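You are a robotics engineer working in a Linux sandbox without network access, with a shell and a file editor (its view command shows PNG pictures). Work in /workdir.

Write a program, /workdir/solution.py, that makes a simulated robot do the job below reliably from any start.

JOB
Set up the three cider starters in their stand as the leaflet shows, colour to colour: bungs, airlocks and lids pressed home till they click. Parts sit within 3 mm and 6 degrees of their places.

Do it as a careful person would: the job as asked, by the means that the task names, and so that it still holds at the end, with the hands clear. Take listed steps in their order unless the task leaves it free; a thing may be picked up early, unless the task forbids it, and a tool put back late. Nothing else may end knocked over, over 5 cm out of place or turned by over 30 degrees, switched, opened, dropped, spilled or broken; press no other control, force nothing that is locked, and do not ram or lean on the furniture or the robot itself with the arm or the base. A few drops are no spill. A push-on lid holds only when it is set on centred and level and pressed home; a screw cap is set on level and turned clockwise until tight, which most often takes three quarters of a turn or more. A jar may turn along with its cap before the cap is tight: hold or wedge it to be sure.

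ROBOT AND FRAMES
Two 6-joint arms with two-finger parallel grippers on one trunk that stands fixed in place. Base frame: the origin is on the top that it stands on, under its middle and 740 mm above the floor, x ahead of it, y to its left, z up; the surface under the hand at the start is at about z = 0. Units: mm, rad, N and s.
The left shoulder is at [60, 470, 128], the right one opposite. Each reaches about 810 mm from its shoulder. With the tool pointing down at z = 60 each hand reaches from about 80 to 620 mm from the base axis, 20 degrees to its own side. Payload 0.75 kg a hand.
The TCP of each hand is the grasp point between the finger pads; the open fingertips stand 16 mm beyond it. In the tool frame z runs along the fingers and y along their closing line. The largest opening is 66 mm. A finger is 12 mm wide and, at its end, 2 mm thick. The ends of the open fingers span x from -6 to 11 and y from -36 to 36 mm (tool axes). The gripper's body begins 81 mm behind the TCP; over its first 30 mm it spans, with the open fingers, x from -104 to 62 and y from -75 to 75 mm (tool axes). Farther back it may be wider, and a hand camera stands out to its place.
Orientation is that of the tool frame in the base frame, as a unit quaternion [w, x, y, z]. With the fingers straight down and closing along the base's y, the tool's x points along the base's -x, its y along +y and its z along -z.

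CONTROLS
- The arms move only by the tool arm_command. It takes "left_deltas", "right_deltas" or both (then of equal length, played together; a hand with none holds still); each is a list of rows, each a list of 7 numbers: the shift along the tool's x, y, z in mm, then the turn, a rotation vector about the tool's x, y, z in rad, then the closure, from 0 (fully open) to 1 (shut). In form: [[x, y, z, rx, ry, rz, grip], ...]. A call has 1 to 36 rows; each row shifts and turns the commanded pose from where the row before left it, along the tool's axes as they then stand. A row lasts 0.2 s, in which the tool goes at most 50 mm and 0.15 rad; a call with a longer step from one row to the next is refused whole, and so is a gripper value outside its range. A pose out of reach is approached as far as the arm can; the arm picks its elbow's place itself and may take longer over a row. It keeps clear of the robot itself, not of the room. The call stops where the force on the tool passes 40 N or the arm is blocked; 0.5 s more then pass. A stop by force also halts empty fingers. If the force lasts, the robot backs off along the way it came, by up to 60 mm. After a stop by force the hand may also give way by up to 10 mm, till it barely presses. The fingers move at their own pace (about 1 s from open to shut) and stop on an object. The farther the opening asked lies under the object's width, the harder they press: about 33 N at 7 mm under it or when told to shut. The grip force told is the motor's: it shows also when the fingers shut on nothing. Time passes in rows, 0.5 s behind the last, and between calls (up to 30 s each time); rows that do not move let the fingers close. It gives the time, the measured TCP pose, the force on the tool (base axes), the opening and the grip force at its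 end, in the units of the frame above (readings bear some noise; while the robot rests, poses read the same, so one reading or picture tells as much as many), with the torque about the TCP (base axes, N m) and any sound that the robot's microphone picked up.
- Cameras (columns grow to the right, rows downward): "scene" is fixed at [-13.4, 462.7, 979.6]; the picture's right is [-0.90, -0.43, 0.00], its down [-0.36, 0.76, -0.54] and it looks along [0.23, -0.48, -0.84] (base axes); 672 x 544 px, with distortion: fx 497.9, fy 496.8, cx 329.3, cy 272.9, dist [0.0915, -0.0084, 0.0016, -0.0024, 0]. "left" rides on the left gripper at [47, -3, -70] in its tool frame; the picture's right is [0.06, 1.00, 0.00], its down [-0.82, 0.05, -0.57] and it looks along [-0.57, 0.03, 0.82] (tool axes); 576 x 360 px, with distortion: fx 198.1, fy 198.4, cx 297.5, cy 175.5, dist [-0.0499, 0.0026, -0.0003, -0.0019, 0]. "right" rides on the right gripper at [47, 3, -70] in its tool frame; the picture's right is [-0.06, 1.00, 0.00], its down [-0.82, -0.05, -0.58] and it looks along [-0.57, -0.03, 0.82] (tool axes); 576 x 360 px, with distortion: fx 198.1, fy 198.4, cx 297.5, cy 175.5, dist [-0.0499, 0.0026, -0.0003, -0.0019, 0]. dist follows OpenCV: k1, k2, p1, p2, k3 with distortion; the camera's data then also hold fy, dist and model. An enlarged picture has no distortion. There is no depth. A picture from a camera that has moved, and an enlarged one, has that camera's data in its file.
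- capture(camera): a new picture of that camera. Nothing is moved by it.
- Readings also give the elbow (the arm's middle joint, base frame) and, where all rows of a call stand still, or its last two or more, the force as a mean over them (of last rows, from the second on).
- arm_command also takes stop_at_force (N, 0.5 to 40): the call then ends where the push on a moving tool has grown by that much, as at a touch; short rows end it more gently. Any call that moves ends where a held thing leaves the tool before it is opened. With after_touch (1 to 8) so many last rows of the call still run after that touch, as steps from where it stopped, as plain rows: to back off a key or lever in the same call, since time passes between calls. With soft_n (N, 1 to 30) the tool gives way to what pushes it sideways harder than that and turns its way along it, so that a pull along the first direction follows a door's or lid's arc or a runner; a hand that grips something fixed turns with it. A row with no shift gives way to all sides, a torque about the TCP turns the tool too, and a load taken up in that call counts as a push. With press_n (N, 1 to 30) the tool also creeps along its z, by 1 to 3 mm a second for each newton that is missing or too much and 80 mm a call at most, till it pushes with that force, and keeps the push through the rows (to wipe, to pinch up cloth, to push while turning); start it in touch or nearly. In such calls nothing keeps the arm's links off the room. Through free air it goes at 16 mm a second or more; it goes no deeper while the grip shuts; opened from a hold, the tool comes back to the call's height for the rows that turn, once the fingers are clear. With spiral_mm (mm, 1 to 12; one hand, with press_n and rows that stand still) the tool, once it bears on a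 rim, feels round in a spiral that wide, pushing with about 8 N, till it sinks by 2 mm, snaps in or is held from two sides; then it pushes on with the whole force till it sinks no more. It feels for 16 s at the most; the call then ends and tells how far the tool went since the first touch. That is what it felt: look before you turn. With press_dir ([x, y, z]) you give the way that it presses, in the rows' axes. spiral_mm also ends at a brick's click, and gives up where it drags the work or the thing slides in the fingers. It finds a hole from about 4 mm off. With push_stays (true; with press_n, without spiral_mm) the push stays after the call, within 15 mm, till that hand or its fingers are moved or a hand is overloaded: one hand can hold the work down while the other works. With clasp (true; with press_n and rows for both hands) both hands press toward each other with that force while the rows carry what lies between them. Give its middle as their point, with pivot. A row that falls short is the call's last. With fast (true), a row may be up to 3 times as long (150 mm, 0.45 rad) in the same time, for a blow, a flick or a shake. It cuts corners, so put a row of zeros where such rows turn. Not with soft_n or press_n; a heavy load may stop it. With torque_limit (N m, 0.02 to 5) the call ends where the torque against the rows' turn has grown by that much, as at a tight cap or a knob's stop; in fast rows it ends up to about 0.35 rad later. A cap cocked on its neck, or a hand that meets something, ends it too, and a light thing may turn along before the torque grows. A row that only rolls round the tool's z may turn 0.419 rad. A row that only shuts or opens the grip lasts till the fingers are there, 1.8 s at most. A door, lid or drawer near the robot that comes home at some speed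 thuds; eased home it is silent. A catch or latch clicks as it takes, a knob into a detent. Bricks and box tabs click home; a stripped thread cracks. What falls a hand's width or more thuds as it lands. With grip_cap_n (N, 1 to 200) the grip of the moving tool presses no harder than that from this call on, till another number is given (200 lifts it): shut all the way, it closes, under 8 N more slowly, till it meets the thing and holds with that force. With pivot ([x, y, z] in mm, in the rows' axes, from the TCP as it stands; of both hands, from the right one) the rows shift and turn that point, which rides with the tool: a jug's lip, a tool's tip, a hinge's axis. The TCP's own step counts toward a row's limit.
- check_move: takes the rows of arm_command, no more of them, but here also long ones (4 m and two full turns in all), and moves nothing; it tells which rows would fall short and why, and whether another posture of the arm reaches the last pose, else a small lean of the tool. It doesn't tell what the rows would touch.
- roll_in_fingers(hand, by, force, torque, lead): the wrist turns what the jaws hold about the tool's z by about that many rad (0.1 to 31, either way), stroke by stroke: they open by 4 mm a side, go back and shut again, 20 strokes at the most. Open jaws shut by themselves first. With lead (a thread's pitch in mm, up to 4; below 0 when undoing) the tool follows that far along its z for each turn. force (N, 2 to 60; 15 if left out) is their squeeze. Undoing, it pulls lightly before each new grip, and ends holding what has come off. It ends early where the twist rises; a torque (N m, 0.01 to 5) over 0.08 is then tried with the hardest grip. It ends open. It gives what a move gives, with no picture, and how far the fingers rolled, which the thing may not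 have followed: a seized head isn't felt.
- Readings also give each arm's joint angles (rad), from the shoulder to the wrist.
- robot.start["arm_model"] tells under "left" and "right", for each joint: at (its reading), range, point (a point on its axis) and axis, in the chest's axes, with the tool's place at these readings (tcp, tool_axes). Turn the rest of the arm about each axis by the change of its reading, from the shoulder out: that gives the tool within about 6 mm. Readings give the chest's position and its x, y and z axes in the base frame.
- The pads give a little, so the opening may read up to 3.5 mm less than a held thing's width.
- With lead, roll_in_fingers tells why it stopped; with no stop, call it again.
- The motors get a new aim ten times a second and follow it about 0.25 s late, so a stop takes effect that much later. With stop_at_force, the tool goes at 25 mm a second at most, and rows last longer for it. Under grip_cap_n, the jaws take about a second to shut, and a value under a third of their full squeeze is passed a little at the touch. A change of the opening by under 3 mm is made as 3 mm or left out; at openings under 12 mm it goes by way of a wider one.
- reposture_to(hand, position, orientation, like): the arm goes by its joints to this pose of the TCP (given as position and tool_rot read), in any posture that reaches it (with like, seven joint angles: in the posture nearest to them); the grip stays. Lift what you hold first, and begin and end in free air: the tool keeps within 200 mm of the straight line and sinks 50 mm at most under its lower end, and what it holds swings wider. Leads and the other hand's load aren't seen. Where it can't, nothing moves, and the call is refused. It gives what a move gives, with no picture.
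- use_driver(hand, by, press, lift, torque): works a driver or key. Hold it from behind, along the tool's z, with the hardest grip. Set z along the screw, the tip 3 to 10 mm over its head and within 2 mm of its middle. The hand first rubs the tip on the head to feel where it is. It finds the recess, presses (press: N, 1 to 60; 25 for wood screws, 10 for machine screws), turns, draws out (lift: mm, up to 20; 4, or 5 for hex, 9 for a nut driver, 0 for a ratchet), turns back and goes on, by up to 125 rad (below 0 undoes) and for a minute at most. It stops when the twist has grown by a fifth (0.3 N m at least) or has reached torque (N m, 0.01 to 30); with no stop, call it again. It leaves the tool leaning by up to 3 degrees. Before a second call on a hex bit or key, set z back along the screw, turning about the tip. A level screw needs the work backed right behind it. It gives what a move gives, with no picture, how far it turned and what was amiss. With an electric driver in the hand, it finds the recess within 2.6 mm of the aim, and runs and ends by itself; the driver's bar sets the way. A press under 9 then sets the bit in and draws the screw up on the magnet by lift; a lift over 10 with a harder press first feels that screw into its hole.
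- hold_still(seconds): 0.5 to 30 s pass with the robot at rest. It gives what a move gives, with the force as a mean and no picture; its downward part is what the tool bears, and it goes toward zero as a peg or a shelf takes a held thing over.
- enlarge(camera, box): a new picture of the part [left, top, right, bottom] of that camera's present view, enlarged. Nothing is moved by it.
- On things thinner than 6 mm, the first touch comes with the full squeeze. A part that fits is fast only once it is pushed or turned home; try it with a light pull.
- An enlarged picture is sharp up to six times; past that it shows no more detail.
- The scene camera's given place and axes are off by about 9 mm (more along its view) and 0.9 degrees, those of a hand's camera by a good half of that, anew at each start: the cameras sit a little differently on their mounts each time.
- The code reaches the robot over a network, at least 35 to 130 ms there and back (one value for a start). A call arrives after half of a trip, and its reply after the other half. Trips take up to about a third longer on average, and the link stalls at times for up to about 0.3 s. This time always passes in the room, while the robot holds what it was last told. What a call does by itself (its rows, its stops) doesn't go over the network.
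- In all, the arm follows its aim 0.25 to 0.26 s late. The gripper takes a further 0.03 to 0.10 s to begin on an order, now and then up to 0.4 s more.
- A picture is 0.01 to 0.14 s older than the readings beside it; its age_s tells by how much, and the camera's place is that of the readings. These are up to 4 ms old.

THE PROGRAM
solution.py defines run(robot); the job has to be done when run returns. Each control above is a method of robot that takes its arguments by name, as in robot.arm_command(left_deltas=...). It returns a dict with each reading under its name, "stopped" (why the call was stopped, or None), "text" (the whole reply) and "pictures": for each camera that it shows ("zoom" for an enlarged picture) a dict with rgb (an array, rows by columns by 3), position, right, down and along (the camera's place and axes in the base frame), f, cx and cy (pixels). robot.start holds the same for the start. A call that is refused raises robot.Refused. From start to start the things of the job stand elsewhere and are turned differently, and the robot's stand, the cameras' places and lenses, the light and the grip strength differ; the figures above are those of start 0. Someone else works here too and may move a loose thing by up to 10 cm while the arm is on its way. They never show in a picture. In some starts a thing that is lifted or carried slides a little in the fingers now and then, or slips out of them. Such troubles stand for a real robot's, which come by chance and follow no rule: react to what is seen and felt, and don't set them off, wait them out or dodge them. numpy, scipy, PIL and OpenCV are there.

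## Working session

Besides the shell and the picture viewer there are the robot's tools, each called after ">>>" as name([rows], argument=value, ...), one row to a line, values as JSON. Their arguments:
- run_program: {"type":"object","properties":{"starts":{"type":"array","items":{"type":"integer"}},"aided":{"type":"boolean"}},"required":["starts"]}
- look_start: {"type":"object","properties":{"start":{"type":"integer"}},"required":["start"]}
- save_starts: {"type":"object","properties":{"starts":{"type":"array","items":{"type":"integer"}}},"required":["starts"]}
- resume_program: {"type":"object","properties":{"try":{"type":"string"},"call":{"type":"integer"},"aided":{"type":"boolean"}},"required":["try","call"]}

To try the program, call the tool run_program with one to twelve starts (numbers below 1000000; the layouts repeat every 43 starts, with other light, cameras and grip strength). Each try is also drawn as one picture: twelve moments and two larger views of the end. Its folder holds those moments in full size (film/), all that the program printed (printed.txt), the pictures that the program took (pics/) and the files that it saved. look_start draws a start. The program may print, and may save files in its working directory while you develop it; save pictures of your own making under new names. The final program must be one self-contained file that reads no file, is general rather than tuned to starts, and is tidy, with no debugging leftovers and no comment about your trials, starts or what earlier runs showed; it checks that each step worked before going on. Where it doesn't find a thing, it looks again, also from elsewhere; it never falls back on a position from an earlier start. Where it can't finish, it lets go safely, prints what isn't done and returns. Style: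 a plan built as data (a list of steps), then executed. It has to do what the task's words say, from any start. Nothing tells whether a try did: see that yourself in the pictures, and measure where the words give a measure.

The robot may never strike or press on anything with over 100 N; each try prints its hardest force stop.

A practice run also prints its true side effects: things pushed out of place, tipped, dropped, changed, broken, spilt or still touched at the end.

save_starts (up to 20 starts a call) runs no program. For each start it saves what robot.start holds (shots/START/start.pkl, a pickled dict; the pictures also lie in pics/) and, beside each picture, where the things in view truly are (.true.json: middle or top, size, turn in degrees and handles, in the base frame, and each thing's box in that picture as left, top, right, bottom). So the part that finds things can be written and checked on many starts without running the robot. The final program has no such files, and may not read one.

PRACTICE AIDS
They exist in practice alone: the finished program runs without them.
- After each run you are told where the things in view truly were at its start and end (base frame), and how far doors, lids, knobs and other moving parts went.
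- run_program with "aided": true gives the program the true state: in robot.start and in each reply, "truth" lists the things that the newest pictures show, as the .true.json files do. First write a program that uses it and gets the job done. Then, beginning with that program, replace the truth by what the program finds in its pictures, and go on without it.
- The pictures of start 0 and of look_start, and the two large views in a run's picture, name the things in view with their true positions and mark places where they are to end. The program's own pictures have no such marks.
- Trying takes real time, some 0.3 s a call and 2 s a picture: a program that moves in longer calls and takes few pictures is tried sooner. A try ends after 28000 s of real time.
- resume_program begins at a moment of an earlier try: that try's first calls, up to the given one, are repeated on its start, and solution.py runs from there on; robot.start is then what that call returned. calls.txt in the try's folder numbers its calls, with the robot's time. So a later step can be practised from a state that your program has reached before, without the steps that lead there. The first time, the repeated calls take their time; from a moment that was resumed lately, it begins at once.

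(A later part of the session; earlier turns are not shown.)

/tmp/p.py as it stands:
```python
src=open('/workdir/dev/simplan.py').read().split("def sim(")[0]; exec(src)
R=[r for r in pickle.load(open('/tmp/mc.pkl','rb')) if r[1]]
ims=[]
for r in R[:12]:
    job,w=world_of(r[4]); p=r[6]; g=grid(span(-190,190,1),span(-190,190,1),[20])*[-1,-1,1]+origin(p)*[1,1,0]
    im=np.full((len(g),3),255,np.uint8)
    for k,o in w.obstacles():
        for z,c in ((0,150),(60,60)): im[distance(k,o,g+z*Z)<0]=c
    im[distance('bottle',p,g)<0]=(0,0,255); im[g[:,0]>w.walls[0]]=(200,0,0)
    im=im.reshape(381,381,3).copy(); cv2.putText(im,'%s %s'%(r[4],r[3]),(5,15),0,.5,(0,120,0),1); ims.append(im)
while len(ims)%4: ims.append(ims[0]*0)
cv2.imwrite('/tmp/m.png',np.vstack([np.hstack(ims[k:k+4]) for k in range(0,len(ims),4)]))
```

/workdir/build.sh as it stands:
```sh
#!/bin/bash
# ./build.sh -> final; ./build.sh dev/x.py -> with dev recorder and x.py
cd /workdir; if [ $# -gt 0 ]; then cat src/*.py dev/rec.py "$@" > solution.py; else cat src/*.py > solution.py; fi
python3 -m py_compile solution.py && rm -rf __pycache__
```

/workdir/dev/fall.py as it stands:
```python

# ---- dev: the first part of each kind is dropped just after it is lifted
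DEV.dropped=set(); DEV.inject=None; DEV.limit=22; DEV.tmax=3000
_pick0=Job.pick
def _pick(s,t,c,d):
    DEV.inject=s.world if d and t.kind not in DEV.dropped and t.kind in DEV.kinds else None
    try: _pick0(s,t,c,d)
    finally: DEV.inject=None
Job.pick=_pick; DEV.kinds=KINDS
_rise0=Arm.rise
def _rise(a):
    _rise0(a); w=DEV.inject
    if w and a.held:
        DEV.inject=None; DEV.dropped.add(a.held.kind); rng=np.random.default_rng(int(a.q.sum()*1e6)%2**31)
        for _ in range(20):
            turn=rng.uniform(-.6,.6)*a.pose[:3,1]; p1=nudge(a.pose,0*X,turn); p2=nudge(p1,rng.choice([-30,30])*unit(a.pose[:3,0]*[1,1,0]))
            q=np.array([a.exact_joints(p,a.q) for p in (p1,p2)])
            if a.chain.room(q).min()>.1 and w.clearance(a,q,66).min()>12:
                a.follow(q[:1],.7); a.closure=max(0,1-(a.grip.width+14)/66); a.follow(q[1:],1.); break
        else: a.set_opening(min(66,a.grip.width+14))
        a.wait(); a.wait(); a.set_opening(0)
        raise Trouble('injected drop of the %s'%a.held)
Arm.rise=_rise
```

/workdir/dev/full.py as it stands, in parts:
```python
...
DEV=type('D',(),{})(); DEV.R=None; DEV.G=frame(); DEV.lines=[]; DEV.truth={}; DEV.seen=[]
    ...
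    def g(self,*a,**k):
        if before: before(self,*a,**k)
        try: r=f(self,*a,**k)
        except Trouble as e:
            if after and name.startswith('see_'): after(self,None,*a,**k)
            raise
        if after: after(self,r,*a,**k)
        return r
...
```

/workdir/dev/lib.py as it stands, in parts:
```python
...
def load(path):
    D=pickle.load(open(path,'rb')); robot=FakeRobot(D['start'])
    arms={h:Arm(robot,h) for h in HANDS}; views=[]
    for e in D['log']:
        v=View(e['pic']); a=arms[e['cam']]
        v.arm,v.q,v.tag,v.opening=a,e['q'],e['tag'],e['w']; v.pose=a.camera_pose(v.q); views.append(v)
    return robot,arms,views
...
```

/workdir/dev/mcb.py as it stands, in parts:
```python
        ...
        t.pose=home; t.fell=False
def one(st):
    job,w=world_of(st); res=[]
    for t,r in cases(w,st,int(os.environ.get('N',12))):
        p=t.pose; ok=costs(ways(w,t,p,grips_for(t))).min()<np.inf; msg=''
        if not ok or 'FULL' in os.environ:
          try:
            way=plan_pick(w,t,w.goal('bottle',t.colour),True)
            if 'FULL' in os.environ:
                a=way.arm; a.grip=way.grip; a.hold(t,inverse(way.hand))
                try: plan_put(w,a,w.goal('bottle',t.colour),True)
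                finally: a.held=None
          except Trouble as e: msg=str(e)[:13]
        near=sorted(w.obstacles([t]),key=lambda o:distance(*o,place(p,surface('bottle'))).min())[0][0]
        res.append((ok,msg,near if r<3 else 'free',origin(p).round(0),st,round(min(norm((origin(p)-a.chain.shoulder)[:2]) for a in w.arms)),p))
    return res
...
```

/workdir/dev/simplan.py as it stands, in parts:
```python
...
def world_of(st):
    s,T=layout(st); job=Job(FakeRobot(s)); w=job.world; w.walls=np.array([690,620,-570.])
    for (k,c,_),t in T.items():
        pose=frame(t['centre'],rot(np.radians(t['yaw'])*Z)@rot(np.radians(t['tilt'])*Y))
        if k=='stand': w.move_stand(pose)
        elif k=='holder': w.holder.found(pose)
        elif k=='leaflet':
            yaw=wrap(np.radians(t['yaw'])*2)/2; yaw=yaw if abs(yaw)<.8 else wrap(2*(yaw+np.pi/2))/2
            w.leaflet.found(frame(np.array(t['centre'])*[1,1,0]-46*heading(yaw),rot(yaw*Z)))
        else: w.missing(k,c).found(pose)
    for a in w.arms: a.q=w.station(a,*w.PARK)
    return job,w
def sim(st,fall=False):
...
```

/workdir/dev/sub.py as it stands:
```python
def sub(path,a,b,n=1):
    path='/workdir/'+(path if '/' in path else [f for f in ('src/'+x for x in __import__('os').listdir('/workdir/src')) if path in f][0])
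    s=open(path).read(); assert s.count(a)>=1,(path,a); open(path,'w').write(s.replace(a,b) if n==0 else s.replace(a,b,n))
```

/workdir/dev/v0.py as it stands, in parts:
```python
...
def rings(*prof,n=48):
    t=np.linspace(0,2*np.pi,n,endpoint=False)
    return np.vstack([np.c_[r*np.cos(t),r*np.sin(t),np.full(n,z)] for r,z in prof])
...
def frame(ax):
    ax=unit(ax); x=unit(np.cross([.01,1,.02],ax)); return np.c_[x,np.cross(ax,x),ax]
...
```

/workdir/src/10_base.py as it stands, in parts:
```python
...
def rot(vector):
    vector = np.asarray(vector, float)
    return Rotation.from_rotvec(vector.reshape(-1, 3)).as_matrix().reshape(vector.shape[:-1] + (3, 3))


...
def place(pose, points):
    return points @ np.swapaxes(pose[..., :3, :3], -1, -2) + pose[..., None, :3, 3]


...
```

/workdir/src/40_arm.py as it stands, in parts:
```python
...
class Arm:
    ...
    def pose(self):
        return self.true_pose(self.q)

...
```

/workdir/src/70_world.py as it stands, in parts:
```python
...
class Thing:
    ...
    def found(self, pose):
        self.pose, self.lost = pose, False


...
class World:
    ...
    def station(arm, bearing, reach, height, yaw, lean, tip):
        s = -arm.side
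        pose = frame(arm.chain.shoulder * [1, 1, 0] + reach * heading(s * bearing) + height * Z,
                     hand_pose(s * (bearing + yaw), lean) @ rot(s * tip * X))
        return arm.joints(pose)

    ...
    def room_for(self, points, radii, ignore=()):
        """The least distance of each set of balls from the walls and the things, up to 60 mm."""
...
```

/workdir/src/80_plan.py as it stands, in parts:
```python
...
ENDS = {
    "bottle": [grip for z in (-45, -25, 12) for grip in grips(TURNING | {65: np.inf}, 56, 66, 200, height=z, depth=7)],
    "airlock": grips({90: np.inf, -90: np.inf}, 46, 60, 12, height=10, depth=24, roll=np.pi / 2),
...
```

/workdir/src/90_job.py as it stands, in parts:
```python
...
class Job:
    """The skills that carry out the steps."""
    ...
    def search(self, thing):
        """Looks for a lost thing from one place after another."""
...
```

View /tmp/m.png

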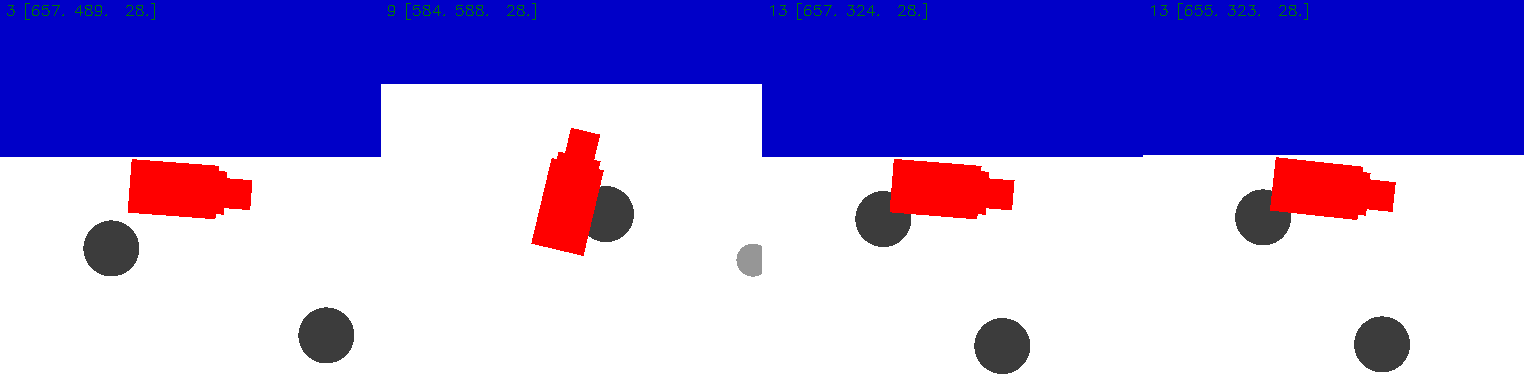

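```bash
cd /workdir; export OMP_NUM_THREADS=1 OPENBLAS_NUM_THREADS=1; grep -ho "walls.*" runs/02[0135]*/printed.txt | head -0; cat > /tmp/c.py <<'E'
import re,glob,pickle,numpy as np
W={}
for f in sorted(glob.glob('/workdir/runs/02[01235]*/printed.txt')):
    m=re.search(r'walls \[(.*?)\] holder \[(.*?)\] leaflet \[(.*?)\]',open(f).read()); st=int(f.split('/')[-2].split('start')[1])%43
    if m: W[st]=[[float(x) for x in g.split()] for g in m.groups()]
print(sorted(W)); pickle.dump(W,open('/workdir/cache/rooms.pk','wb'))
E
python3 /tmp/c.py; cat > /tmp/e.py <<'E'
exec(open('/workdir/dev/sub.py').read())
sub('dev/simplan.py',"    for a in w.arms: a.q=w.station(a,*w.PARK)\n    return job,w","""    W=pickle.load(open('/workdir/cache/rooms.pk','rb')).get(st%43)
    if W:
        w.walls=np.array(W[0])
        if w.holder.lost: w.holder.found(frame(W[1]+[13],rot(np.pi/2*Z)))
        if w.leaflet.lost: w.leaflet.found(frame(W[2]+[0]))
    for a in w.arms: a.q=w.station(a,*w.PARK)
    return job,w""")
E
python3 /tmp/e.py;  time N=40 python3 dev/mcb.py $(seq 0 19); python3 /tmp/p.py
```

```text
[0, 1, 2, 3, 4, 5, 6, 7, 8, 9, 10, 11, 12, 13, 14, 15, 16, 17, 18, 19]
regular 739 planned 797 of 800 Counter({'free': 499, 'bung': 75, 'stand': 70, 'bottle': 55, 'leaflet': 51, 'base': 30, 'airlock': 7, 'prop': 5, 'bell': 4, 'lid': 4})
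('no way to get', 'free', array([721., 288.,  28.]), 13, 686)
('no way to get', 'stand', array([346., 180.,  28.]), 13, 407)
('no way to get', 'stand', array([303., -30.,  28.]), 14, 503)
real	1m3.200s
user	2m2.698s
sys	0m0.208s
```

View /tmp/m.png

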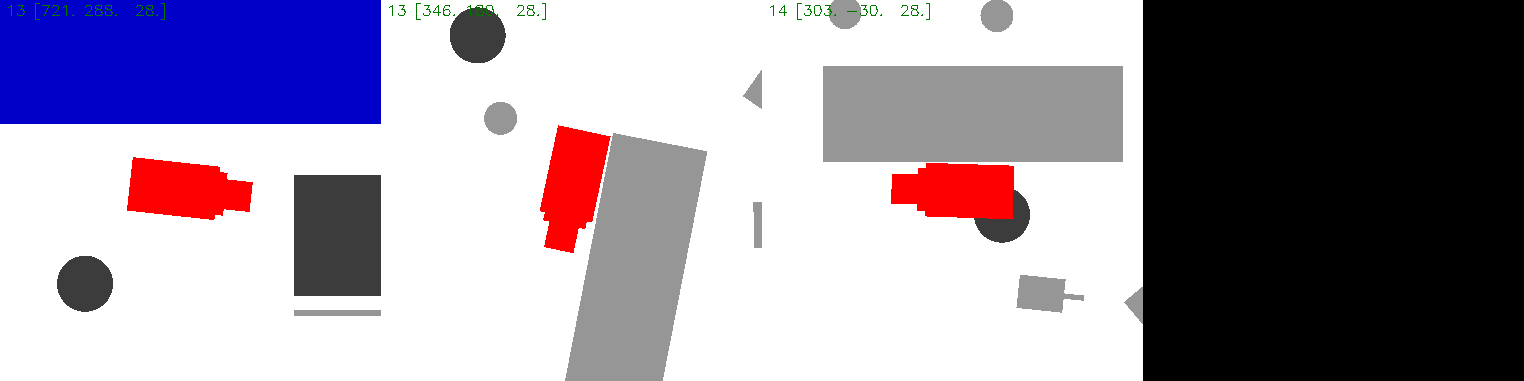

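```bash
cd /workdir; export OMP_NUM_THREADS=1 OPENBLAS_NUM_THREADS=1; cat > /tmp/e.py <<'E'
exec(open('/workdir/dev/sub.py').read())
sub('plan','56, 66, 200, height=z, depth=7)]','56, 66, 200, height=z, depth=9)]')
sub('dev/mcb.py',"def one(st):","""def flush(w,st,n):
    rng=np.random.default_rng(st); B=[t for t in w.parts if t.kind=='bottle']
    S=rings(*[(28,z) for z in range(-61,20,10)],(17,45),(17,61),(8,-61))[::2]
    for k in range(n):
        t=B[k%3]; home=t.pose
        for _ in range(3000):
            s=rng.choice([-1,1]); e=rng.choice([0,np.pi]); g=rng.uniform(0.2,1.5)
            p=w.stand.pose@frame([rng.uniform(-130,130),s*(76+g),12],rot(e*Z)@rot(np.pi/2*Y)) if k%2 else w.leaflet.pose@frame([-23.5-g,rng.uniform(0,200),28],rot((e+np.pi/2)*Z)@rot(np.pi/2*Y))
            if w.room_for(place(p,S)[None],0,[t])[0]>0: break
        t.pose=p; t.fell=True
        yield t,0
        t.pose=home; t.fell=False
if 'FLUSH' in os.environ: cases=flush
def one(st):""")
E
python3 /tmp/e.py;  time FLUSH=1 N=8 python3 dev/mcb.py $(seq 0 19) | cut -c1-150 | head -60; python3 /tmp/p.py
```

```text
regular 8 planned 140 of 160 Counter({'leaflet': 80, 'stand': 80})
('no way to get', 'stand', array([499., 112.,  28.]), 1, 567)
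('no way to get', 'stand', array([507.,  78.,  28.]), 1, 595)
('no way to get', 'leaflet', array([559., 167.,  28.]), 4, 584)
('no way to get', 'leaflet', array([556., -10.,  28.]), 5, 677)
('no way to get', 'leaflet', array([555.,  25.,  28.]), 5, 666)
('no way to get', 'leaflet', array([560., 125.,  28.]), 7, 607)
('no way to get', 'leaflet', array([559.,  72.,  28.]), 7, 638)
('no way to get', 'leaflet', array([439., 108.,  28.]), 8, 524)
('no way to get', 'stand', array([456.,  39.,  28.]), 11, 586)
('no way to get', 'leaflet', array([556., 179.,  28.]), 11, 575)
('no way to get', 'leaflet', array([555.,  66.,  28.]), 12, 639)
('no way to get', 'stand', array([469., -56.,  28.]), 12, 581)
('no way to get', 'leaflet', array([568.,  22.,  28.]), 13, 677)
('no way to get', 'leaflet', array([560.,  14.,  28.]), 14, 677)
('no way to get', 'stand', array([501., 130.,  28.]), 15, 556)
('no way to get', 'stand', array([482.,  23.,  28.]), 17, 615)
('no way to get', 'leaflet', array([556.,   1.,  28.]), 17, 683)
('no way to get', 'stand', array([481.,   5.,  28.]), 17, 627)
('no way to get', 'stand', array([510.,  87.,  28.]), 19, 590)
('no way to get', 'stand', array([495., 158.,  28.]), 19, 535)
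real	0m24.133s
user	0m45.846s
sys	0m0.129s
```

```bash
cd /workdir; cat > dev/fallb.py <<'E'

# ---- dev: only one bottle (any of the three) is dropped
DEV.kinds=('bottle',); DEV.limit=14
_pick1=Job.pick
def _pickb(s,t,c,d):
    n=sum(x.home for x in s.world.parts); DEV.kinds=('bottle',) if n>=int(s.world.stand.pose[0,3]*10)%3 else ()
    _pick1(s,t,c,d)
Job.pick=_pickb
E
./build.sh dev/full.py dev/fall.py dev/fallb.py; awk 'length>120{print FILENAME": "FNR}' src/*.py; cp -r src old/src_026
```

```text
(no output)
```

>>> run_program(starts=[52,45,49,51,55,57,59,61,62,89,91,97], aided=true)

```text
start 52: the program ran to its end; ended at 1012 s after 904 calls; force stops 0; side effects: none; picture: runs/026_start52/film.png
truly, at the start (base frame, mm): bottle stand middle [361.0, 171.0, 16.0], turned -92.0 degrees; yellow starter bottle middle [560.0, 554.0, 61.0], turned 34.0 degrees; float bell middle [233.0, 33.0, 17.0], turned -164.0 degrees; green starter bottle middle [498.0, 117.0, 61.0], turned 58.0 degrees; float bell middle [411.0, -25.0, 17.0], turned -161.0 degrees; red starter bottle middle [475.0, 263.0, 61.0], turned 174.0 degrees; float bell middle [296.0, -16.0, 17.0], turned -79.0 degrees; yellow bung middle [235.0, 216.0, 13.0], turned 99.0 degrees; yellow airlock middle [543.0, -196.0, 17.0], turned -63.0 degrees; yellow airlock lid middle [227.0, -176.0, 6.0], turned 39.0 degrees; green bung middle [263.0, 457.0, 13.0], turned 32.0 degrees; green airlock middle [487.0, -9.0, 17.0], turned 26.0 degrees; green airlock lid middle [367.0, -124.0, 6.0], turned -141.0 degrees; red bung middle [514.0, 407.0, 13.0], turned -75.0 degrees; red airlock middle [348.0, -220.0, 17.0], turned -98.0 degrees; red airlock lid middle [172.0, -326.0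, 6.0], turned 125.0 degrees
truly, at the end (base frame, mm): bottle stand middle [361.0, 171.0, 16.0], turned -92.0 degrees; yellow starter bottle middle [367.0, 266.0, 69.0], turned -15.0 degrees; green starter bottle middle [364.0, 172.0, 69.0], turned 42.0 degrees; red starter bottle middle [360.0, 77.0, 69.0], turned 19.0 degrees; float bell middle [363.0, 173.0, 165.0], turned -43.0 degrees; yellow airlock middle [367.0, 266.0, 157.0], turned 109.0 degrees; yellow airlock lid middle [367.0, 266.0, 189.0], turned 101.0 degrees; green bung middle [364.0, 172.0, 131.0], turned -12.0 degrees; green airlock middle [364.0, 172.0, 157.0], turned -172.0 degrees; green airlock lid middle [364.0, 172.0, 189.0], turned -136.0 degrees; red bung middle [360.0, 77.0, 131.0], turned -116.0 degrees; red airlock middle [360.0, 77.0, 157.0], turned -125.0 degrees; red airlock lid middle [360.0, 77.0, 189.0], turned 5.0 degrees; airlock holder middle [440.0, -150.0, 13.0], turned -90.0 degrees
gauge [-1.7  0.1] -0.69 err [0.4 0.5 1.3 1.1 0.5 0.4 0.7 0.5 0.5 0.6 0.3 0.5 0.2 0.2 0.6 0.3]  [] walls [ 784.  880. -564.] holder [ 444. -144.] leaflet [572. 128.]
Trouble: injected drop of the red bottle
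Trouble: the red bung has been moved
All three starters are set up.
calls 904 t 1011.6

start 45: the program ran to its end; ended at 932 s after 849 calls; force stops 0; side effects: none; picture: runs/026_start45/film.png
truly, at the start (base frame, mm): bottle stand middle [211.0, 81.0, 16.0], turned 1.0 degrees; yellow starter bottle middle [45.0, 293.0, 61.0], turned -104.0 degrees; float bell middle [120.0, -69.0, 17.0], turned -147.0 degrees; green starter bottle middle [391.0, 194.0, 61.0], turned 73.0 degrees; float bell middle [161.0, -1.0, 17.0], turned -12.0 degrees; red starter bottle middle [312.0, 472.0, 61.0], turned 160.0 degrees; float bell middle [212.0, -89.0, 17.0], turned 137.0 degrees; yellow bung middle [289.0, 275.0, 13.0], turned -20.0 degrees; yellow airlock middle [390.0, -20.0, 17.0], turned 96.0 degrees; yellow airlock lid middle [127.0, -163.0, 6.0], turned 92.0 degrees; green bung middle [270.0, 188.0, 13.0], turned -89.0 degrees; green airlock middle [268.0, -128.0, 17.0], turned 82.0 degrees; green airlock lid middle [508.0, -258.0, 6.0], turned 23.0 degrees; red bung middle [401.0, 281.0, 13.0], turned -21.0 degrees; red airlock middle [171.0, -275.0, 17.0], turned 63.0 degrees; red airlock lid middle [255.0, -362.0, 6.0], turned -136.0 degrees
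truly, at the end (base frame, mm): bottle stand middle [211.0, 81.0, 16.0], turned 1.0 degrees; yellow starter bottle middle [116.0, 84.0, 69.0], turned 43.0 degrees; float bell middle [304.0, 86.0, 165.0], turned -85.0 degrees; green starter bottle middle [210.0, 84.0, 69.0], turned 96.0 degrees; red starter bottle middle [305.0, 85.0, 69.0], turned 132.0 degrees; float bell middle [211.0, 83.0, 165.0], turned 144.0 degrees; yellow bung middle [116.0, 84.0, 131.0], turned -72.0 degrees; yellow airlock middle [116.0, 84.0, 157.0], turned 73.0 degrees; yellow airlock lid middle [116.0, 84.0, 189.0], turned -101.0 degrees; green bung middle [210.0, 84.0, 131.0], turned -109.0 degrees; green airlock middle [210.0, 84.0, 157.0], turned -67.0 degrees; green airlock lid middle [210.0, 84.0, 189.0], turned -50.0 degrees; red bung middle [305.0, 85.0, 131.0], turned -53.0 degrees; red airlock middle [305.0, 85.0, 157.0], turned -106.0 degrees; red airlock lid middle [305.0, 85.0, 189.0], turned 22.0 degrees; airlock holder middle [340.0, -250.0, 13.0], turned -90.0 degrees
gauge [-3.3  3.1] -0.09 err [0.5 0.3 0.2 0.5 0.  0.3 0.6 0.2 0.3 0.5 0.1 0.4 0.3 0.4 0.1 0.3]  [] walls [ 688.  768. -672.] holder [ 344. -252.] leaflet [468.  24.]
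Trouble: injected drop of the green bottle
Trouble: stopped in row 4 (left hand): the held thing left the tool
Trouble: the red airlock slid in the fingers
All three starters are set up.
calls 849 t 931.8

start 49: the program ran to its end; ended at 1034 s after 859 calls; force stops 0; side effects: none; picture: runs/026_start49/film.png
truly, at the start (base frame, mm): bottle stand middle [329.0, 21.0, 16.0], turned 177.0 degrees; yellow starter bottle middle [382.0, 321.0, 61.0], turned 145.0 degrees; float bell middle [492.0, -284.0, 17.0], turned -53.0 degrees; green starter bottle middle [95.0, 321.0, 61.0], turned -167.0 degrees; float bell middle [206.0, -206.0, 17.0], turned 150.0 degrees; red starter bottle middle [292.0, 432.0, 61.0], turned -15.0 degrees; float bell middle [181.0, -252.0, 17.0], turned -84.0 degrees; yellow bung middle [418.0, 471.0, 13.0], turned 113.0 degrees; yellow airlock middle [314.0, -192.0, 17.0], turned -110.0 degrees; yellow airlock lid middle [33.0, -182.0, 6.0], turned -73.0 degrees; green bung middle [187.0, 305.0, 13.0], turned 34.0 degrees; green airlock middle [393.0, -113.0, 17.0], turned -84.0 degrees; green airlock lid middle [475.0, -109.0, 6.0], turned -77.0 degrees; red bung middle [182.0, -82.0, 13.0], turned 133.0 degrees; red airlock middle [314.0, -495.0, 17.0], turned 59.0 degrees; red airlock lid middle [264.0, -285.0, 6.0], turned -36.0 degrees
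truly, at the end (base frame, mm): bottle stand middle [329.0, 21.0, 16.0], turned 177.0 degrees; yellow starter bottle middle [422.0, 11.0, 69.0], turned 110.0 degrees; float bell middle [422.0, 12.0, 165.0], turned -55.0 degrees; green starter bottle middle [330.0, 17.0, 69.0], turned -46.0 degrees; float bell middle [328.0, 15.0, 165.0], turned 6.0 degrees; red starter bottle middle [232.0, 23.0, 69.0], turned 51.0 degrees; yellow bung middle [422.0, 11.0, 131.0], turned -172.0 degrees; yellow airlock middle [422.0, 11.0, 157.0], turned -105.0 degrees; yellow airlock lid middle [422.0, 11.0, 189.0], turned 121.0 degrees; green bung middle [330.0, 17.0, 131.0], turned 21.0 degrees; green airlock middle [330.0, 17.0, 157.0], turned -86.0 degrees; green airlock lid middle [330.0, 17.0, 189.0], turned -57.0 degrees; red bung middle [232.0, 23.0, 131.0], turned 133.0 degrees; red airlock middle [232.0, 23.0, 157.0], turned -139.0 degrees; red airlock lid middle [232.0, 23.0, 189.0], turned -140.0 degrees; airlock holder middle [390.0, -300.0, 13.0], turned -90.0 degrees
gauge [-7.8  0.4] 0.48 err [1.1 0.8 0.7 0.7 0.6 0.7 0.5 0.6 0.8 0.8 0.7 0.5 0.3 0.6 0.2 0.5]  [] walls [ 744.  720. -732.] holder [ 396. -304.] leaflet [544. -44.]
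Trouble: injected drop of the red bottle
Trouble: the bell does not sit as it should
All three starters are set up.
calls 859 t 1034.2

start 51: the program ran to its end; ended at 1033 s after 859 calls; force stops 0; side effects: none; picture: runs/026_start51/film.png
truly, at the start (base frame, mm): bottle stand middle [264.0, 14.0, 16.0], turned 89.0 degrees; yellow starter bottle middle [277.0, 311.0, 61.0], turned -171.0 degrees; float bell middle [182.0, 9.0, 17.0], turned 176.0 degrees; green starter bottle middle [414.0, 239.0, 61.0], turned 64.0 degrees; float bell middle [104.0, -273.0, 17.0], turned -145.0 degrees; red starter bottle middle [377.0, 95.0, 61.0], turned 61.0 degrees; yellow bung middle [368.0, -44.0, 13.0], turned -160.0 degrees; yellow airlock middle [484.0, -316.0, 17.0], turned -15.0 degrees; yellow airlock lid middle [505.0, -388.0, 6.0], turned 56.0 degrees; green bung middle [22.0, 224.0, 13.0], turned -102.0 degrees; green airlock middle [394.0, -146.0, 17.0], turned -65.0 degrees; green airlock lid middle [34.0, -153.0, 6.0], turned 45.0 degrees; red bung middle [101.0, 307.0, 13.0], turned -21.0 degrees; red airlock middle [198.0, -214.0, 17.0], turned 115.0 degrees; red airlock lid middle [75.0, 57.0, 6.0], turned -3.0 degrees; leaflet middle [558.0, -40.0, 133.0], turned -91.0 degrees
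truly, at the end (base frame, mm): bottle stand middle [263.0, 14.0, 16.0], turned 89.0 degrees; yellow starter bottle middle [258.0, -81.0, 69.0], turned -65.0 degrees; green starter bottle middle [259.0, 14.0, 69.0], turned 33.0 degrees; red starter bottle middle [260.0, 110.0, 69.0], turned -58.0 degrees; yellow bung middle [258.0, -81.0, 131.0], turned -148.0 degrees; yellow airlock middle [258.0, -81.0, 157.0], turned -107.0 degrees; yellow airlock lid middle [258.0, -81.0, 189.0], turned 113.0 degrees; green bung middle [259.0, 14.0, 131.0], turned -69.0 degrees; green airlock middle [259.0, 14.0, 157.0], turned -152.0 degrees; green airlock lid middle [259.0, 14.0, 189.0], turned 14.0 degrees; red bung middle [260.0, 110.0, 131.0], turned -3.0 degrees; red airlock middle [260.0, 110.0, 157.0], turned -155.0 degrees; red airlock lid middle [260.0, 110.0, 189.0], turned 79.0 degrees; airlock holder middle [340.0, -300.0, 13.0], turned -90.0 degrees
gauge [-0.9  2.9] -0.79 err [1.1 0.3 0.3 0.2 0.1 0.7 0.6 0.4 0.3 0.8 0.8 0.7 0.6 0.4 0.6 0.4]  [] walls [ 684.  728. -720.] holder [ 344. -300.] leaflet [464. -40.]
Trouble: injected drop of the red bottle
Trouble: the right arm cannot get there
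All three starters are set up.
calls 859 t 1033.3

start 55: the program ran to its end; ended at 1157 s after 989 calls; force stops 1, the hardest at 40 N; side effects: none; picture: runs/026_start55/film.png
truly, at the start (base frame, mm): bottle stand middle [402.0, 50.0, 16.0], turned -96.0 degrees; yellow starter bottle middle [379.0, 332.0, 61.0], turned 71.0 degrees; float bell middle [381.0, -176.0, 17.0], turned 59.0 degrees; green starter bottle middle [79.0, 248.0, 61.0], turned 178.0 degrees; float bell middle [300.0, -48.0, 17.0], turned 153.0 degrees; red starter bottle middle [540.0, 386.0, 61.0], turned 99.0 degrees; float bell middle [234.0, -236.0, 17.0], turned -85.0 degrees; yellow bung middle [223.0, 308.0, 13.0], turned 88.0 degrees; yellow airlock middle [136.0, -151.0, 17.0], turned 114.0 degrees; yellow airlock lid middle [320.0, -182.0, 6.0], turned 56.0 degrees; green bung middle [142.0, 328.0, 13.0], turned -31.0 degrees; green airlock middle [183.0, -42.0, 17.0], turned -67.0 degrees; green airlock lid middle [164.0, 65.0, 6.0], turned 13.0 degrees; red bung middle [233.0, 193.0, 13.0], turned -10.0 degrees; red airlock middle [528.0, -182.0, 17.0], turned 89.0 degrees; red airlock lid middle [511.0, -15.0, 6.0], turned -94.0 degrees
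truly, at the end (base frame, mm): bottle stand middle [401.0, 50.0, 16.0], turned -96.0 degrees; yellow starter bottle middle [414.0, 145.0, 69.0], turned 59.0 degrees; green starter bottle middle [405.0, 50.0, 69.0], turned -148.0 degrees; red starter bottle middle [395.0, -45.0, 69.0], turned 139.0 degrees; float bell middle [406.0, 50.0, 165.0], turned 62.0 degrees; yellow bung middle [414.0, 145.0, 131.0], turned 96.0 degrees; yellow airlock middle [414.0, 145.0, 157.0], turned -141.0 degrees; yellow airlock lid middle [414.0, 145.0, 189.0], turned 72.0 degrees; green bung middle [405.0, 50.0, 131.0], turned -148.0 degrees; green airlock middle [405.0, 50.0, 157.0], turned -148.0 degrees; green airlock lid middle [405.0, 50.0, 189.0], turned -109.0 degrees; red bung middle [395.0, -45.0, 131.0], turned -149.0 degrees; red airlock middle [395.0, -45.0, 157.0], turned -88.0 degrees; red airlock lid middle [395.0, -45.0, 189.0], turned -133.0 degrees; airlock holder middle [440.0, -250.0, 13.0], turned -90.0 degrees
gauge [3.3 1. ] -0.05 err [1.1 0.3 0.3 0.1 0.5 0.  0.6 0.1 0.3 0.2 0.5 0.5 0.2 0.7 0.3 0.4]  [] walls [ 780.  772. -672.] holder [ 436. -252.] leaflet [580.  28.]
Trouble: injected drop of the red bottle
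Trouble: the red bottle is not where it was
Trouble: the red bottle is not where it was
Trouble: stopped in row 1 (right hand): the force on the tool passed its limit at 40 N (the readings are from after the stop)
All three starters are set up.
calls 989 t 1157.0

start 57: the program ran to its end; ended at 1060 s after 912 calls; force stops 0; side effects: none; picture: runs/026_start57/film.png
truly, at the start (base frame, mm): bottle stand middle [380.0, -50.0, 16.0], turned -90.0 degrees; yellow starter bottle middle [408.0, 328.0, 61.0], turned -150.0 degrees; float bell middle [517.0, -169.0, 17.0], turned 60.0 degrees; green starter bottle middle [399.0, 220.0, 61.0], turned 60.0 degrees; float bell middle [516.0, -412.0, 17.0], turned 86.0 degrees; red starter bottle middle [279.0, -79.0, 61.0], turned 4.0 degrees; float bell middle [289.0, -358.0, 17.0], turned 134.0 degrees; yellow bung middle [478.0, -74.0, 13.0], turned -39.0 degrees; yellow airlock middle [512.0, -248.0, 17.0], turned -162.0 degrees; yellow airlock lid middle [278.0, -164.0, 6.0], turned 144.0 degrees; green bung middle [142.0, 337.0, 13.0], turned -14.0 degrees; green airlock middle [200.0, -237.0, 17.0], turned 130.0 degrees; green airlock lid middle [197.0, -7.0, 6.0], turned -12.0 degrees; red bung middle [481.0, 77.0, 13.0], turned -61.0 degrees; red airlock middle [199.0, -128.0, 17.0], turned 84.0 degrees; red airlock lid middle [507.0, -318.0, 6.0], turned 102.0 degrees
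truly, at the end (base frame, mm): bottle stand middle [380.0, -50.0, 16.0], turned -90.0 degrees; yellow starter bottle middle [384.0, 46.0, 69.0], turned -167.0 degrees; green starter bottle middle [383.0, -51.0, 69.0], turned 30.0 degrees; float bell middle [383.0, -50.0, 165.0], turned -91.0 degrees; red starter bottle middle [383.0, -146.0, 69.0], turned 101.0 degrees; float bell middle [385.0, -144.0, 165.0], turned 157.0 degrees; yellow bung middle [384.0, 46.0, 131.0], turned -84.0 degrees; yellow airlock middle [384.0, 46.0, 157.0], turned -151.0 degrees; yellow airlock lid middle [384.0, 46.0, 189.0], turned -65.0 degrees; green bung middle [383.0, -51.0, 131.0], turned 115.0 degrees; green airlock middle [383.0, -51.0, 157.0], turned -152.0 degrees; green airlock lid middle [383.0, -51.0, 189.0], turned -41.0 degrees; red bung middle [383.0, -146.0, 131.0], turned -140.0 degrees; red airlock middle [383.0, -146.0, 157.0], turned -167.0 degrees; red airlock lid middle [383.0, -146.0, 189.0], turned 132.0 degrees; airlock holder middle [440.0, -350.0, 13.0], turned -90.0 degrees
gauge [-3.6  0.1] 0.17 err [0.8 0.7 0.2 0.2 0.9 0.9 1.  0.8 0.8 0.6 0.7 0.9 0.5 0.6 0.6 0.5]  [] walls [ 784.  668. -776.] holder [ 440. -352.] leaflet [584.   8.]
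Trouble: injected drop of the red bottle
Trouble: the green lid has been moved
All three starters are set up.
calls 912 t 1059.8

start 59: the program ran to its end; ended at 1012 s after 867 calls; force stops 0; side effects: none; picture: runs/026_start59/film.png
truly, at the start (base frame, mm): bottle stand middle [380.0, 150.0, 16.0], turned -90.0 degrees; yellow starter bottle middle [635.0, 537.0, 61.0], turned 29.0 degrees; float bell middle [509.0, 73.0, 17.0], turned -52.0 degrees; green starter bottle middle [131.0, 287.0, 61.0], turned -3.0 degrees; float bell middle [332.0, -139.0, 17.0], turned 114.0 degrees; red starter bottle middle [353.0, 509.0, 61.0], turned -105.0 degrees; float bell middle [487.0, 28.0, 17.0], turned -61.0 degrees; yellow bung middle [519.0, 237.0, 13.0], turned -74.0 degrees; yellow airlock middle [294.0, -61.0, 17.0], turned 54.0 degrees; yellow airlock lid middle [308.0, -307.0, 6.0], turned 142.0 degrees; green bung middle [282.0, 156.0, 13.0], turned -108.0 degrees; green airlock middle [590.0, -270.0, 17.0], turned -52.0 degrees; green airlock lid middle [245.0, 59.0, 6.0], turned -175.0 degrees; red bung middle [464.0, 161.0, 13.0], turned 59.0 degrees; red airlock middle [348.0, -219.0, 17.0], turned -40.0 degrees; red airlock lid middle [82.0, -106.0, 6.0], turned 90.0 degrees
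truly, at the end (base frame, mm): bottle stand middle [379.0, 150.0, 16.0], turned -90.0 degrees; yellow starter bottle middle [382.0, 246.0, 69.0], turned 4.0 degrees; green starter bottle middle [382.0, 151.0, 69.0], turned 14.0 degrees; red starter bottle middle [383.0, 56.0, 69.0], turned -165.0 degrees; float bell middle [382.0, 56.0, 165.0], turned -57.0 degrees; yellow bung middle [382.0, 246.0, 131.0], turned -82.0 degrees; yellow airlock middle [382.0, 246.0, 157.0], turned 107.0 degrees; yellow airlock lid middle [382.0, 246.0, 189.0], turned -109.0 degrees; green bung middle [382.0, 151.0, 131.0], turned -97.0 degrees; green airlock middle [382.0, 151.0, 157.0], turned -152.0 degrees; green airlock lid middle [382.0, 151.0, 189.0], turned -150.0 degrees; red bung middle [383.0, 56.0, 131.0], turned 67.0 degrees; red airlock middle [383.0, 56.0, 157.0], turned -152.0 degrees; red airlock lid middle [383.0, 56.0, 189.0], turned 174.0 degrees; airlock holder middle [440.0, -150.0, 13.0], turned -90.0 degrees
gauge [-1.5  1. ] -0.13 err [2.6 0.1 1.4 0.7 0.7 1.1 0.2 1.8 0.8 1.  0.6 0.4 1.  0.5 0.4 0.2]  [] walls [ 784.  872. -572.] holder [ 440. -152.] leaflet [592. 112.]
Trouble: injected drop of the green bottle
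Trouble: the red bung is not where it was
All three starters are set up.
calls 867 t 1011.6

start 61: the program ran to its end; ended at 842 s after 784 calls; force stops 0; side effects: none; picture: runs/026_start61/film.png
truly, at the start (base frame, mm): bottle stand middle [218.0, 128.0, 16.0], turned -7.0 degrees; yellow starter bottle middle [266.0, 485.0, 61.0], turned 4.0 degrees; float bell middle [430.0, 9.0, 17.0], turned -130.0 degrees; green starter bottle middle [193.0, 316.0, 61.0], turned 41.0 degrees; float bell middle [316.0, -137.0, 17.0], turned 75.0 degrees; red starter bottle middle [437.0, 341.0, 61.0], turned 42.0 degrees; float bell middle [176.0, -60.0, 17.0], turned -83.0 degrees; yellow bung middle [446.0, 235.0, 13.0], turned -171.0 degrees; yellow airlock middle [246.0, -413.0, 17.0], turned 80.0 degrees; yellow airlock lid middle [385.0, -111.0, 6.0], turned 176.0 degrees; green bung middle [436.0, 68.0, 13.0], turned -112.0 degrees; green airlock middle [598.0, -358.0, 17.0], turned 93.0 degrees; green airlock lid middle [525.0, -315.0, 6.0], turned -180.0 degrees; red bung middle [502.0, 209.0, 13.0], turned -155.0 degrees; red airlock middle [301.0, -19.0, 17.0], turned -86.0 degrees; red airlock lid middle [231.0, -80.0, 6.0], turned -89.0 degrees
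truly, at the end (base frame, mm): bottle stand middle [218.0, 129.0, 16.0], turned -7.0 degrees; yellow starter bottle middle [124.0, 145.0, 69.0], turned -118.0 degrees; green starter bottle middle [218.0, 134.0, 69.0], turned 58.0 degrees; float bell middle [312.0, 120.0, 165.0], turned 92.0 degrees; red starter bottle middle [312.0, 121.0, 69.0], turned 45.0 degrees; yellow bung middle [124.0, 145.0, 131.0], turned 141.0 degrees; yellow airlock middle [124.0, 145.0, 157.0], turned -75.0 degrees; yellow airlock lid middle [124.0, 145.0, 189.0], turned -179.0 degrees; green bung middle [218.0, 134.0, 131.0], turned -125.0 degrees; green airlock middle [218.0, 134.0, 157.0], turned -106.0 degrees; green airlock lid middle [218.0, 134.0, 189.0], turned -164.0 degrees; red bung middle [312.0, 121.0, 131.0], turned -170.0 degrees; red airlock middle [312.0, 121.0, 157.0], turned -90.0 degrees; red airlock lid middle [312.0, 121.0, 189.0], turned -57.0 degrees; airlock holder middle [440.0, -250.0, 13.0], turned -90.0 degrees
gauge [-4.7 -1.2] -0.81 err [1.2 0.5 0.3 0.5 0.7 0.3 0.6 0.2 1.  0.3 0.2 0.5 0.2 0.6 0.7 0.7]  [] walls [ 792.  776. -668.] holder [ 448. -244.] leaflet [572.  20.]
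Trouble: injected drop of the red bottle
All three starters are set up.
calls 784 t 842.5

start 62: the program ran to its end; ended at 935 s after 843 calls; force stops 0; side effects: none; picture: runs/026_start62/film.png
truly, at the start (base frame, mm): bottle stand middle [424.0, 127.0, 16.0], turned -78.0 degrees; yellow starter bottle middle [120.0, 286.0, 61.0], turned 19.0 degrees; float bell middle [258.0, -236.0, 17.0], turned -55.0 degrees; green starter bottle middle [435.0, 347.0, 61.0], turned 42.0 degrees; float bell middle [93.0, -129.0, 17.0], turned 142.0 degrees; red starter bottle middle [197.0, -13.0, 61.0], turned 170.0 degrees; float bell middle [583.0, -309.0, 17.0], turned 146.0 degrees; yellow bung middle [326.0, 432.0, 13.0], turned -32.0 degrees; yellow airlock middle [228.0, -256.0, 17.0], turned 50.0 degrees; yellow airlock lid middle [153.0, -284.0, 6.0], turned 113.0 degrees; green bung middle [557.0, 446.0, 13.0], turned -52.0 degrees; green airlock middle [289.0, -339.0, 17.0], turned -167.0 degrees; green airlock lid middle [306.0, -112.0, 6.0], turned -162.0 degrees; red bung middle [292.0, 122.0, 13.0], turned -66.0 degrees; red airlock middle [270.0, -3.0, 17.0], turned -74.0 degrees; red airlock lid middle [306.0, -422.0, 6.0], turned -108.0 degrees
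truly, at the end (base frame, mm): bottle stand middle [423.0, 127.0, 16.0], turned -78.0 degrees; yellow starter bottle middle [407.0, 222.0, 69.0], turned -86.0 degrees; float bell middle [426.0, 128.0, 165.0], turned -2.0 degrees; green starter bottle middle [426.0, 129.0, 69.0], turned -6.0 degrees; red starter bottle middle [445.0, 35.0, 69.0], turned -170.0 degrees; yellow bung middle [407.0, 222.0, 131.0], turned -53.0 degrees; yellow airlock middle [407.0, 222.0, 157.0], turned 40.0 degrees; yellow airlock lid middle [407.0, 222.0, 189.0], turned 174.0 degrees; green bung middle [426.0, 129.0, 131.0], turned -78.0 degrees; green airlock middle [426.0, 129.0, 157.0], turned -151.0 degrees; green airlock lid middle [426.0, 129.0, 189.0], turned -148.0 degrees; red bung middle [445.0, 35.0, 131.0], turned 158.0 degrees; red airlock middle [445.0, 35.0, 157.0], turned -104.0 degrees; red airlock lid middle [445.0, 35.0, 189.0], turned 166.0 degrees; airlock holder middle [440.0, -250.0, 13.0], turned -90.0 degrees
gauge [-1.4 -0.7] 0.15 err [0.1 0.5 0.3 0.3 0.5 0.3 0.4 0.3 0.4 0.5 0.7 0.3 0.1 0.  0.5 0.5]  [] walls [ 780.  772. -672.] holder [ 440. -252.] leaflet [572.  56.]
Trouble: injected drop of the red bottle
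All three starters are set up.
calls 843 t 935.2

start 89: the program ran to its end; ended at 1082 s after 941 calls; force stops 0; side effects: none; picture: runs/026_start89/film.png
truly, at the start (base frame, mm): bottle stand middle [383.0, 128.0, 16.0], turned -90.0 degrees; yellow starter bottle middle [512.0, 353.0, 61.0], turned -78.0 degrees; float bell middle [463.0, 57.0, 17.0], turned 143.0 degrees; green starter bottle middle [321.0, 586.0, 61.0], turned 124.0 degrees; float bell middle [615.0, -60.0, 17.0], turned -23.0 degrees; red starter bottle middle [599.0, 568.0, 61.0], turned -122.0 degrees; float bell middle [510.0, -177.0, 17.0], turned 35.0 degrees; yellow bung middle [89.0, 332.0, 13.0], turned -25.0 degrees; yellow airlock middle [500.0, -19.0, 17.0], turned 156.0 degrees; yellow airlock lid middle [209.0, 69.0, 6.0], turned 110.0 degrees; green bung middle [270.0, 179.0, 13.0], turned 88.0 degrees; green airlock middle [149.0, -77.0, 17.0], turned 48.0 degrees; green airlock lid middle [278.0, -189.0, 6.0], turned 108.0 degrees; red bung middle [363.0, 466.0, 13.0], turned 134.0 degrees; red airlock middle [183.0, -163.0, 17.0], turned 166.0 degrees; red airlock lid middle [267.0, -26.0, 6.0], turned 102.0 degrees
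truly, at the end (base frame, mm): bottle stand middle [382.0, 128.0, 16.0], turned -90.0 degrees; yellow starter bottle middle [386.0, 224.0, 69.0], turned -108.0 degrees; green starter bottle middle [386.0, 129.0, 69.0], turned 61.0 degrees; red starter bottle middle [385.0, 34.0, 69.0], turned 163.0 degrees; float bell middle [383.0, 34.0, 165.0], turned 102.0 degrees; yellow bung middle [386.0, 224.0, 131.0], turned 59.0 degrees; yellow airlock middle [386.0, 224.0, 157.0], turned 129.0 degrees; yellow airlock lid middle [386.0, 224.0, 189.0], turned 147.0 degrees; green bung middle [386.0, 129.0, 131.0], turned 104.0 degrees; green airlock middle [386.0, 129.0, 157.0], turned -152.0 degrees; green airlock lid middle [386.0, 129.0, 189.0], turned 142.0 degrees; red bung middle [385.0, 34.0, 131.0], turned 82.0 degrees; red airlock middle [385.0, 34.0, 157.0], turned -134.0 degrees; red airlock lid middle [385.0, 34.0, 189.0], turned 106.0 degrees; airlock holder middle [440.0, -150.0, 13.0], turned -90.0 degrees; leaflet middle [668.0, 223.0, 133.0], turned -91.0 degrees
gauge [-1.5  1.9] 0.09 err [0.6 0.5 1.3 0.6 0.3 0.2 1.2 0.3 0.6 1.1 1.1 0.6 0.2 0.4 0.4 0.1]  [] walls [ 784.  872. -572.] holder [ 440. -152.] leaflet [576. 224.]
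Trouble: injected drop of the green bottle
Trouble: the green bottle slid in the fingers
All three starters are set up.
calls 941 t 1082.5

start 91: the program ran to its end; ended at 1218 s after 1057 calls; force stops 1, the hardest at 40 N; side effects: none; picture: runs/026_start91/film.png
truly, at the start (base frame, mm): bottle stand middle [375.0, 86.0, 16.0], turned -90.0 degrees; yellow starter bottle middle [214.0, 419.0, 61.0], turned -145.0 degrees; float bell middle [514.0, -202.0, 17.0], turned 19.0 degrees; green starter bottle middle [472.0, 308.0, 61.0], turned -142.0 degrees; float bell middle [283.0, -296.0, 17.0], turned 11.0 degrees; red starter bottle middle [178.0, 143.0, 61.0], turned -163.0 degrees; float bell middle [247.0, -371.0, 17.0], turned 163.0 degrees; yellow bung middle [325.0, 401.0, 13.0], turned -43.0 degrees; yellow airlock middle [349.0, -118.0, 17.0], turned 50.0 degrees; yellow airlock lid middle [514.0, -116.0, 6.0], turned -179.0 degrees; green bung middle [526.0, 470.0, 13.0], turned -120.0 degrees; green airlock middle [344.0, -206.0, 17.0], turned -104.0 degrees; green airlock lid middle [231.0, -37.0, 6.0], turned 58.0 degrees; red bung middle [469.0, 409.0, 13.0], turned 77.0 degrees; red airlock middle [488.0, 19.0, 17.0], turned -21.0 degrees; red airlock lid middle [317.0, -449.0, 6.0], turned -131.0 degrees
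truly, at the end (base frame, mm): bottle stand middle [374.0, 86.0, 16.0], turned -90.0 degrees; yellow starter bottle middle [378.0, 181.0, 69.0], turned -54.0 degrees; float bell middle [380.0, 86.0, 165.0], turned 72.0 degrees; green starter bottle middle [377.0, 86.0, 69.0], turned 145.0 degrees; float bell middle [378.0, -8.0, 165.0], turned 164.0 degrees; red starter bottle middle [377.0, -9.0, 69.0], turned -15.0 degrees; yellow bung middle [378.0, 181.0, 131.0], turned -79.0 degrees; yellow airlock middle [378.0, 181.0, 157.0], turned -152.0 degrees; yellow airlock lid middle [378.0, 181.0, 189.0], turned -110.0 degrees; green bung middle [377.0, 86.0, 131.0], turned -178.0 degrees; green airlock middle [377.0, 86.0, 157.0], turned -151.0 degrees; green airlock lid middle [377.0, 86.0, 189.0], turned 95.0 degrees; red bung middle [377.0, -9.0, 131.0], turned -132.0 degrees; red airlock middle [377.0, -9.0, 157.0], turned 94.0 degrees; red airlock lid middle [377.0, -9.0, 189.0], turned 49.0 degrees; airlock holder middle [440.0, -250.0, 13.0], turned -90.0 degrees
gauge [-2.9  1.3] -0.09 err [0.5 0.8 1.1 1.  2.1 1.3 0.7 0.7 0.2 0.9 1.  0.4 0.3 0.6 1.2 0.1]  [] walls [ 788.  772. -672.] holder [ 444. -252.] leaflet [580. -16.]
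Trouble: injected drop of the red bottle
Trouble: the red bung is not where it was
Trouble: the red airlock is not where it was
Trouble: the left arm cannot get there
Trouble: the green lid is not where it was
Trouble: the green lid is not where it was
All three starters are set up.
calls 1057 t 1217.9

start 97: the program ran to its end; ended at 1653 s after 1222 calls; force stops 0; side effects: none; picture: runs/026_start97/film.png
truly, at the start (base frame, mm): bottle stand middle [380.0, 150.0, 16.0], turned -90.0 degrees; yellow starter bottle middle [293.0, 445.0, 61.0], turned 175.0 degrees; float bell middle [539.0, -147.0, 17.0], turned 122.0 degrees; green starter bottle middle [582.0, 479.0, 61.0], turned -169.0 degrees; float bell middle [531.0, -256.0, 17.0], turned -6.0 degrees; red starter bottle middle [488.0, 180.0, 61.0], turned -92.0 degrees; float bell middle [196.0, -218.0, 17.0], turned -8.0 degrees; yellow bung middle [247.0, 138.0, 13.0], turned -157.0 degrees; yellow airlock middle [480.0, -161.0, 17.0], turned -86.0 degrees; yellow airlock lid middle [125.0, -153.0, 6.0], turned 54.0 degrees; green bung middle [274.0, 248.0, 13.0], turned -25.0 degrees; green airlock middle [118.0, -17.0, 17.0], turned -15.0 degrees; green airlock lid middle [282.0, 29.0, 6.0], turned 85.0 degrees; red bung middle [303.0, 595.0, 13.0], turned -175.0 degrees; red airlock middle [511.0, -11.0, 17.0], turned 87.0 degrees; red airlock lid middle [150.0, 119.0, 6.0], turned -121.0 degrees
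truly, at the end (base frame, mm): bottle stand middle [379.0, 150.0, 16.0], turned -90.0 degrees; yellow starter bottle middle [382.0, 245.0, 69.0], turned 136.0 degrees; green starter bottle middle [382.0, 151.0, 69.0], turned 135.0 degrees; float bell middle [383.0, 57.0, 165.0], turned -10.0 degrees; red starter bottle middle [383.0, 56.0, 69.0], turned -110.0 degrees; yellow bung middle [382.0, 245.0, 131.0], turned -139.0 degrees; yellow airlock middle [382.0, 245.0, 157.0], turned 126.0 degrees; yellow airlock lid middle [382.0, 245.0, 189.0], turned 116.0 degrees; green bung middle [382.0, 151.0, 131.0], turned -28.0 degrees; green airlock middle [382.0, 151.0, 157.0], turned 165.0 degrees; green airlock lid middle [382.0, 151.0, 189.0], turned 102.0 degrees; red bung middle [383.0, 56.0, 131.0], turned 110.0 degrees; red airlock middle [383.0, 56.0, 157.0], turned 105.0 degrees; red airlock lid middle [383.0, 56.0, 189.0], turned -83.0 degrees; airlock holder middle [438.0, -150.0, 13.0], turned -90.0 degrees
gauge [ 0.5 -1.6] -0.17 err [0.2 0.1 0.4 0.1 0.4 0.4 0.7 0.4 0.3 0.2 0.4 0.6 0.6 0.4 0.5 0.4]  [] walls [ 784.  876. -568.] holder [ 440. -148.] leaflet [580. 132.]
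Trouble: injected drop of the red bottle
Trouble: the red bottle is nowhere to be seen
Trouble: the red bottle is nowhere to be seen
Trouble: the red bottle is nowhere to be seen
Trouble: the red bottle is nowhere to be seen
Trouble: the red bottle is nowhere to be seen
Trouble: the green bottle slid in the fingers
All three starters are set up.
calls 1222 t 1652.9
```

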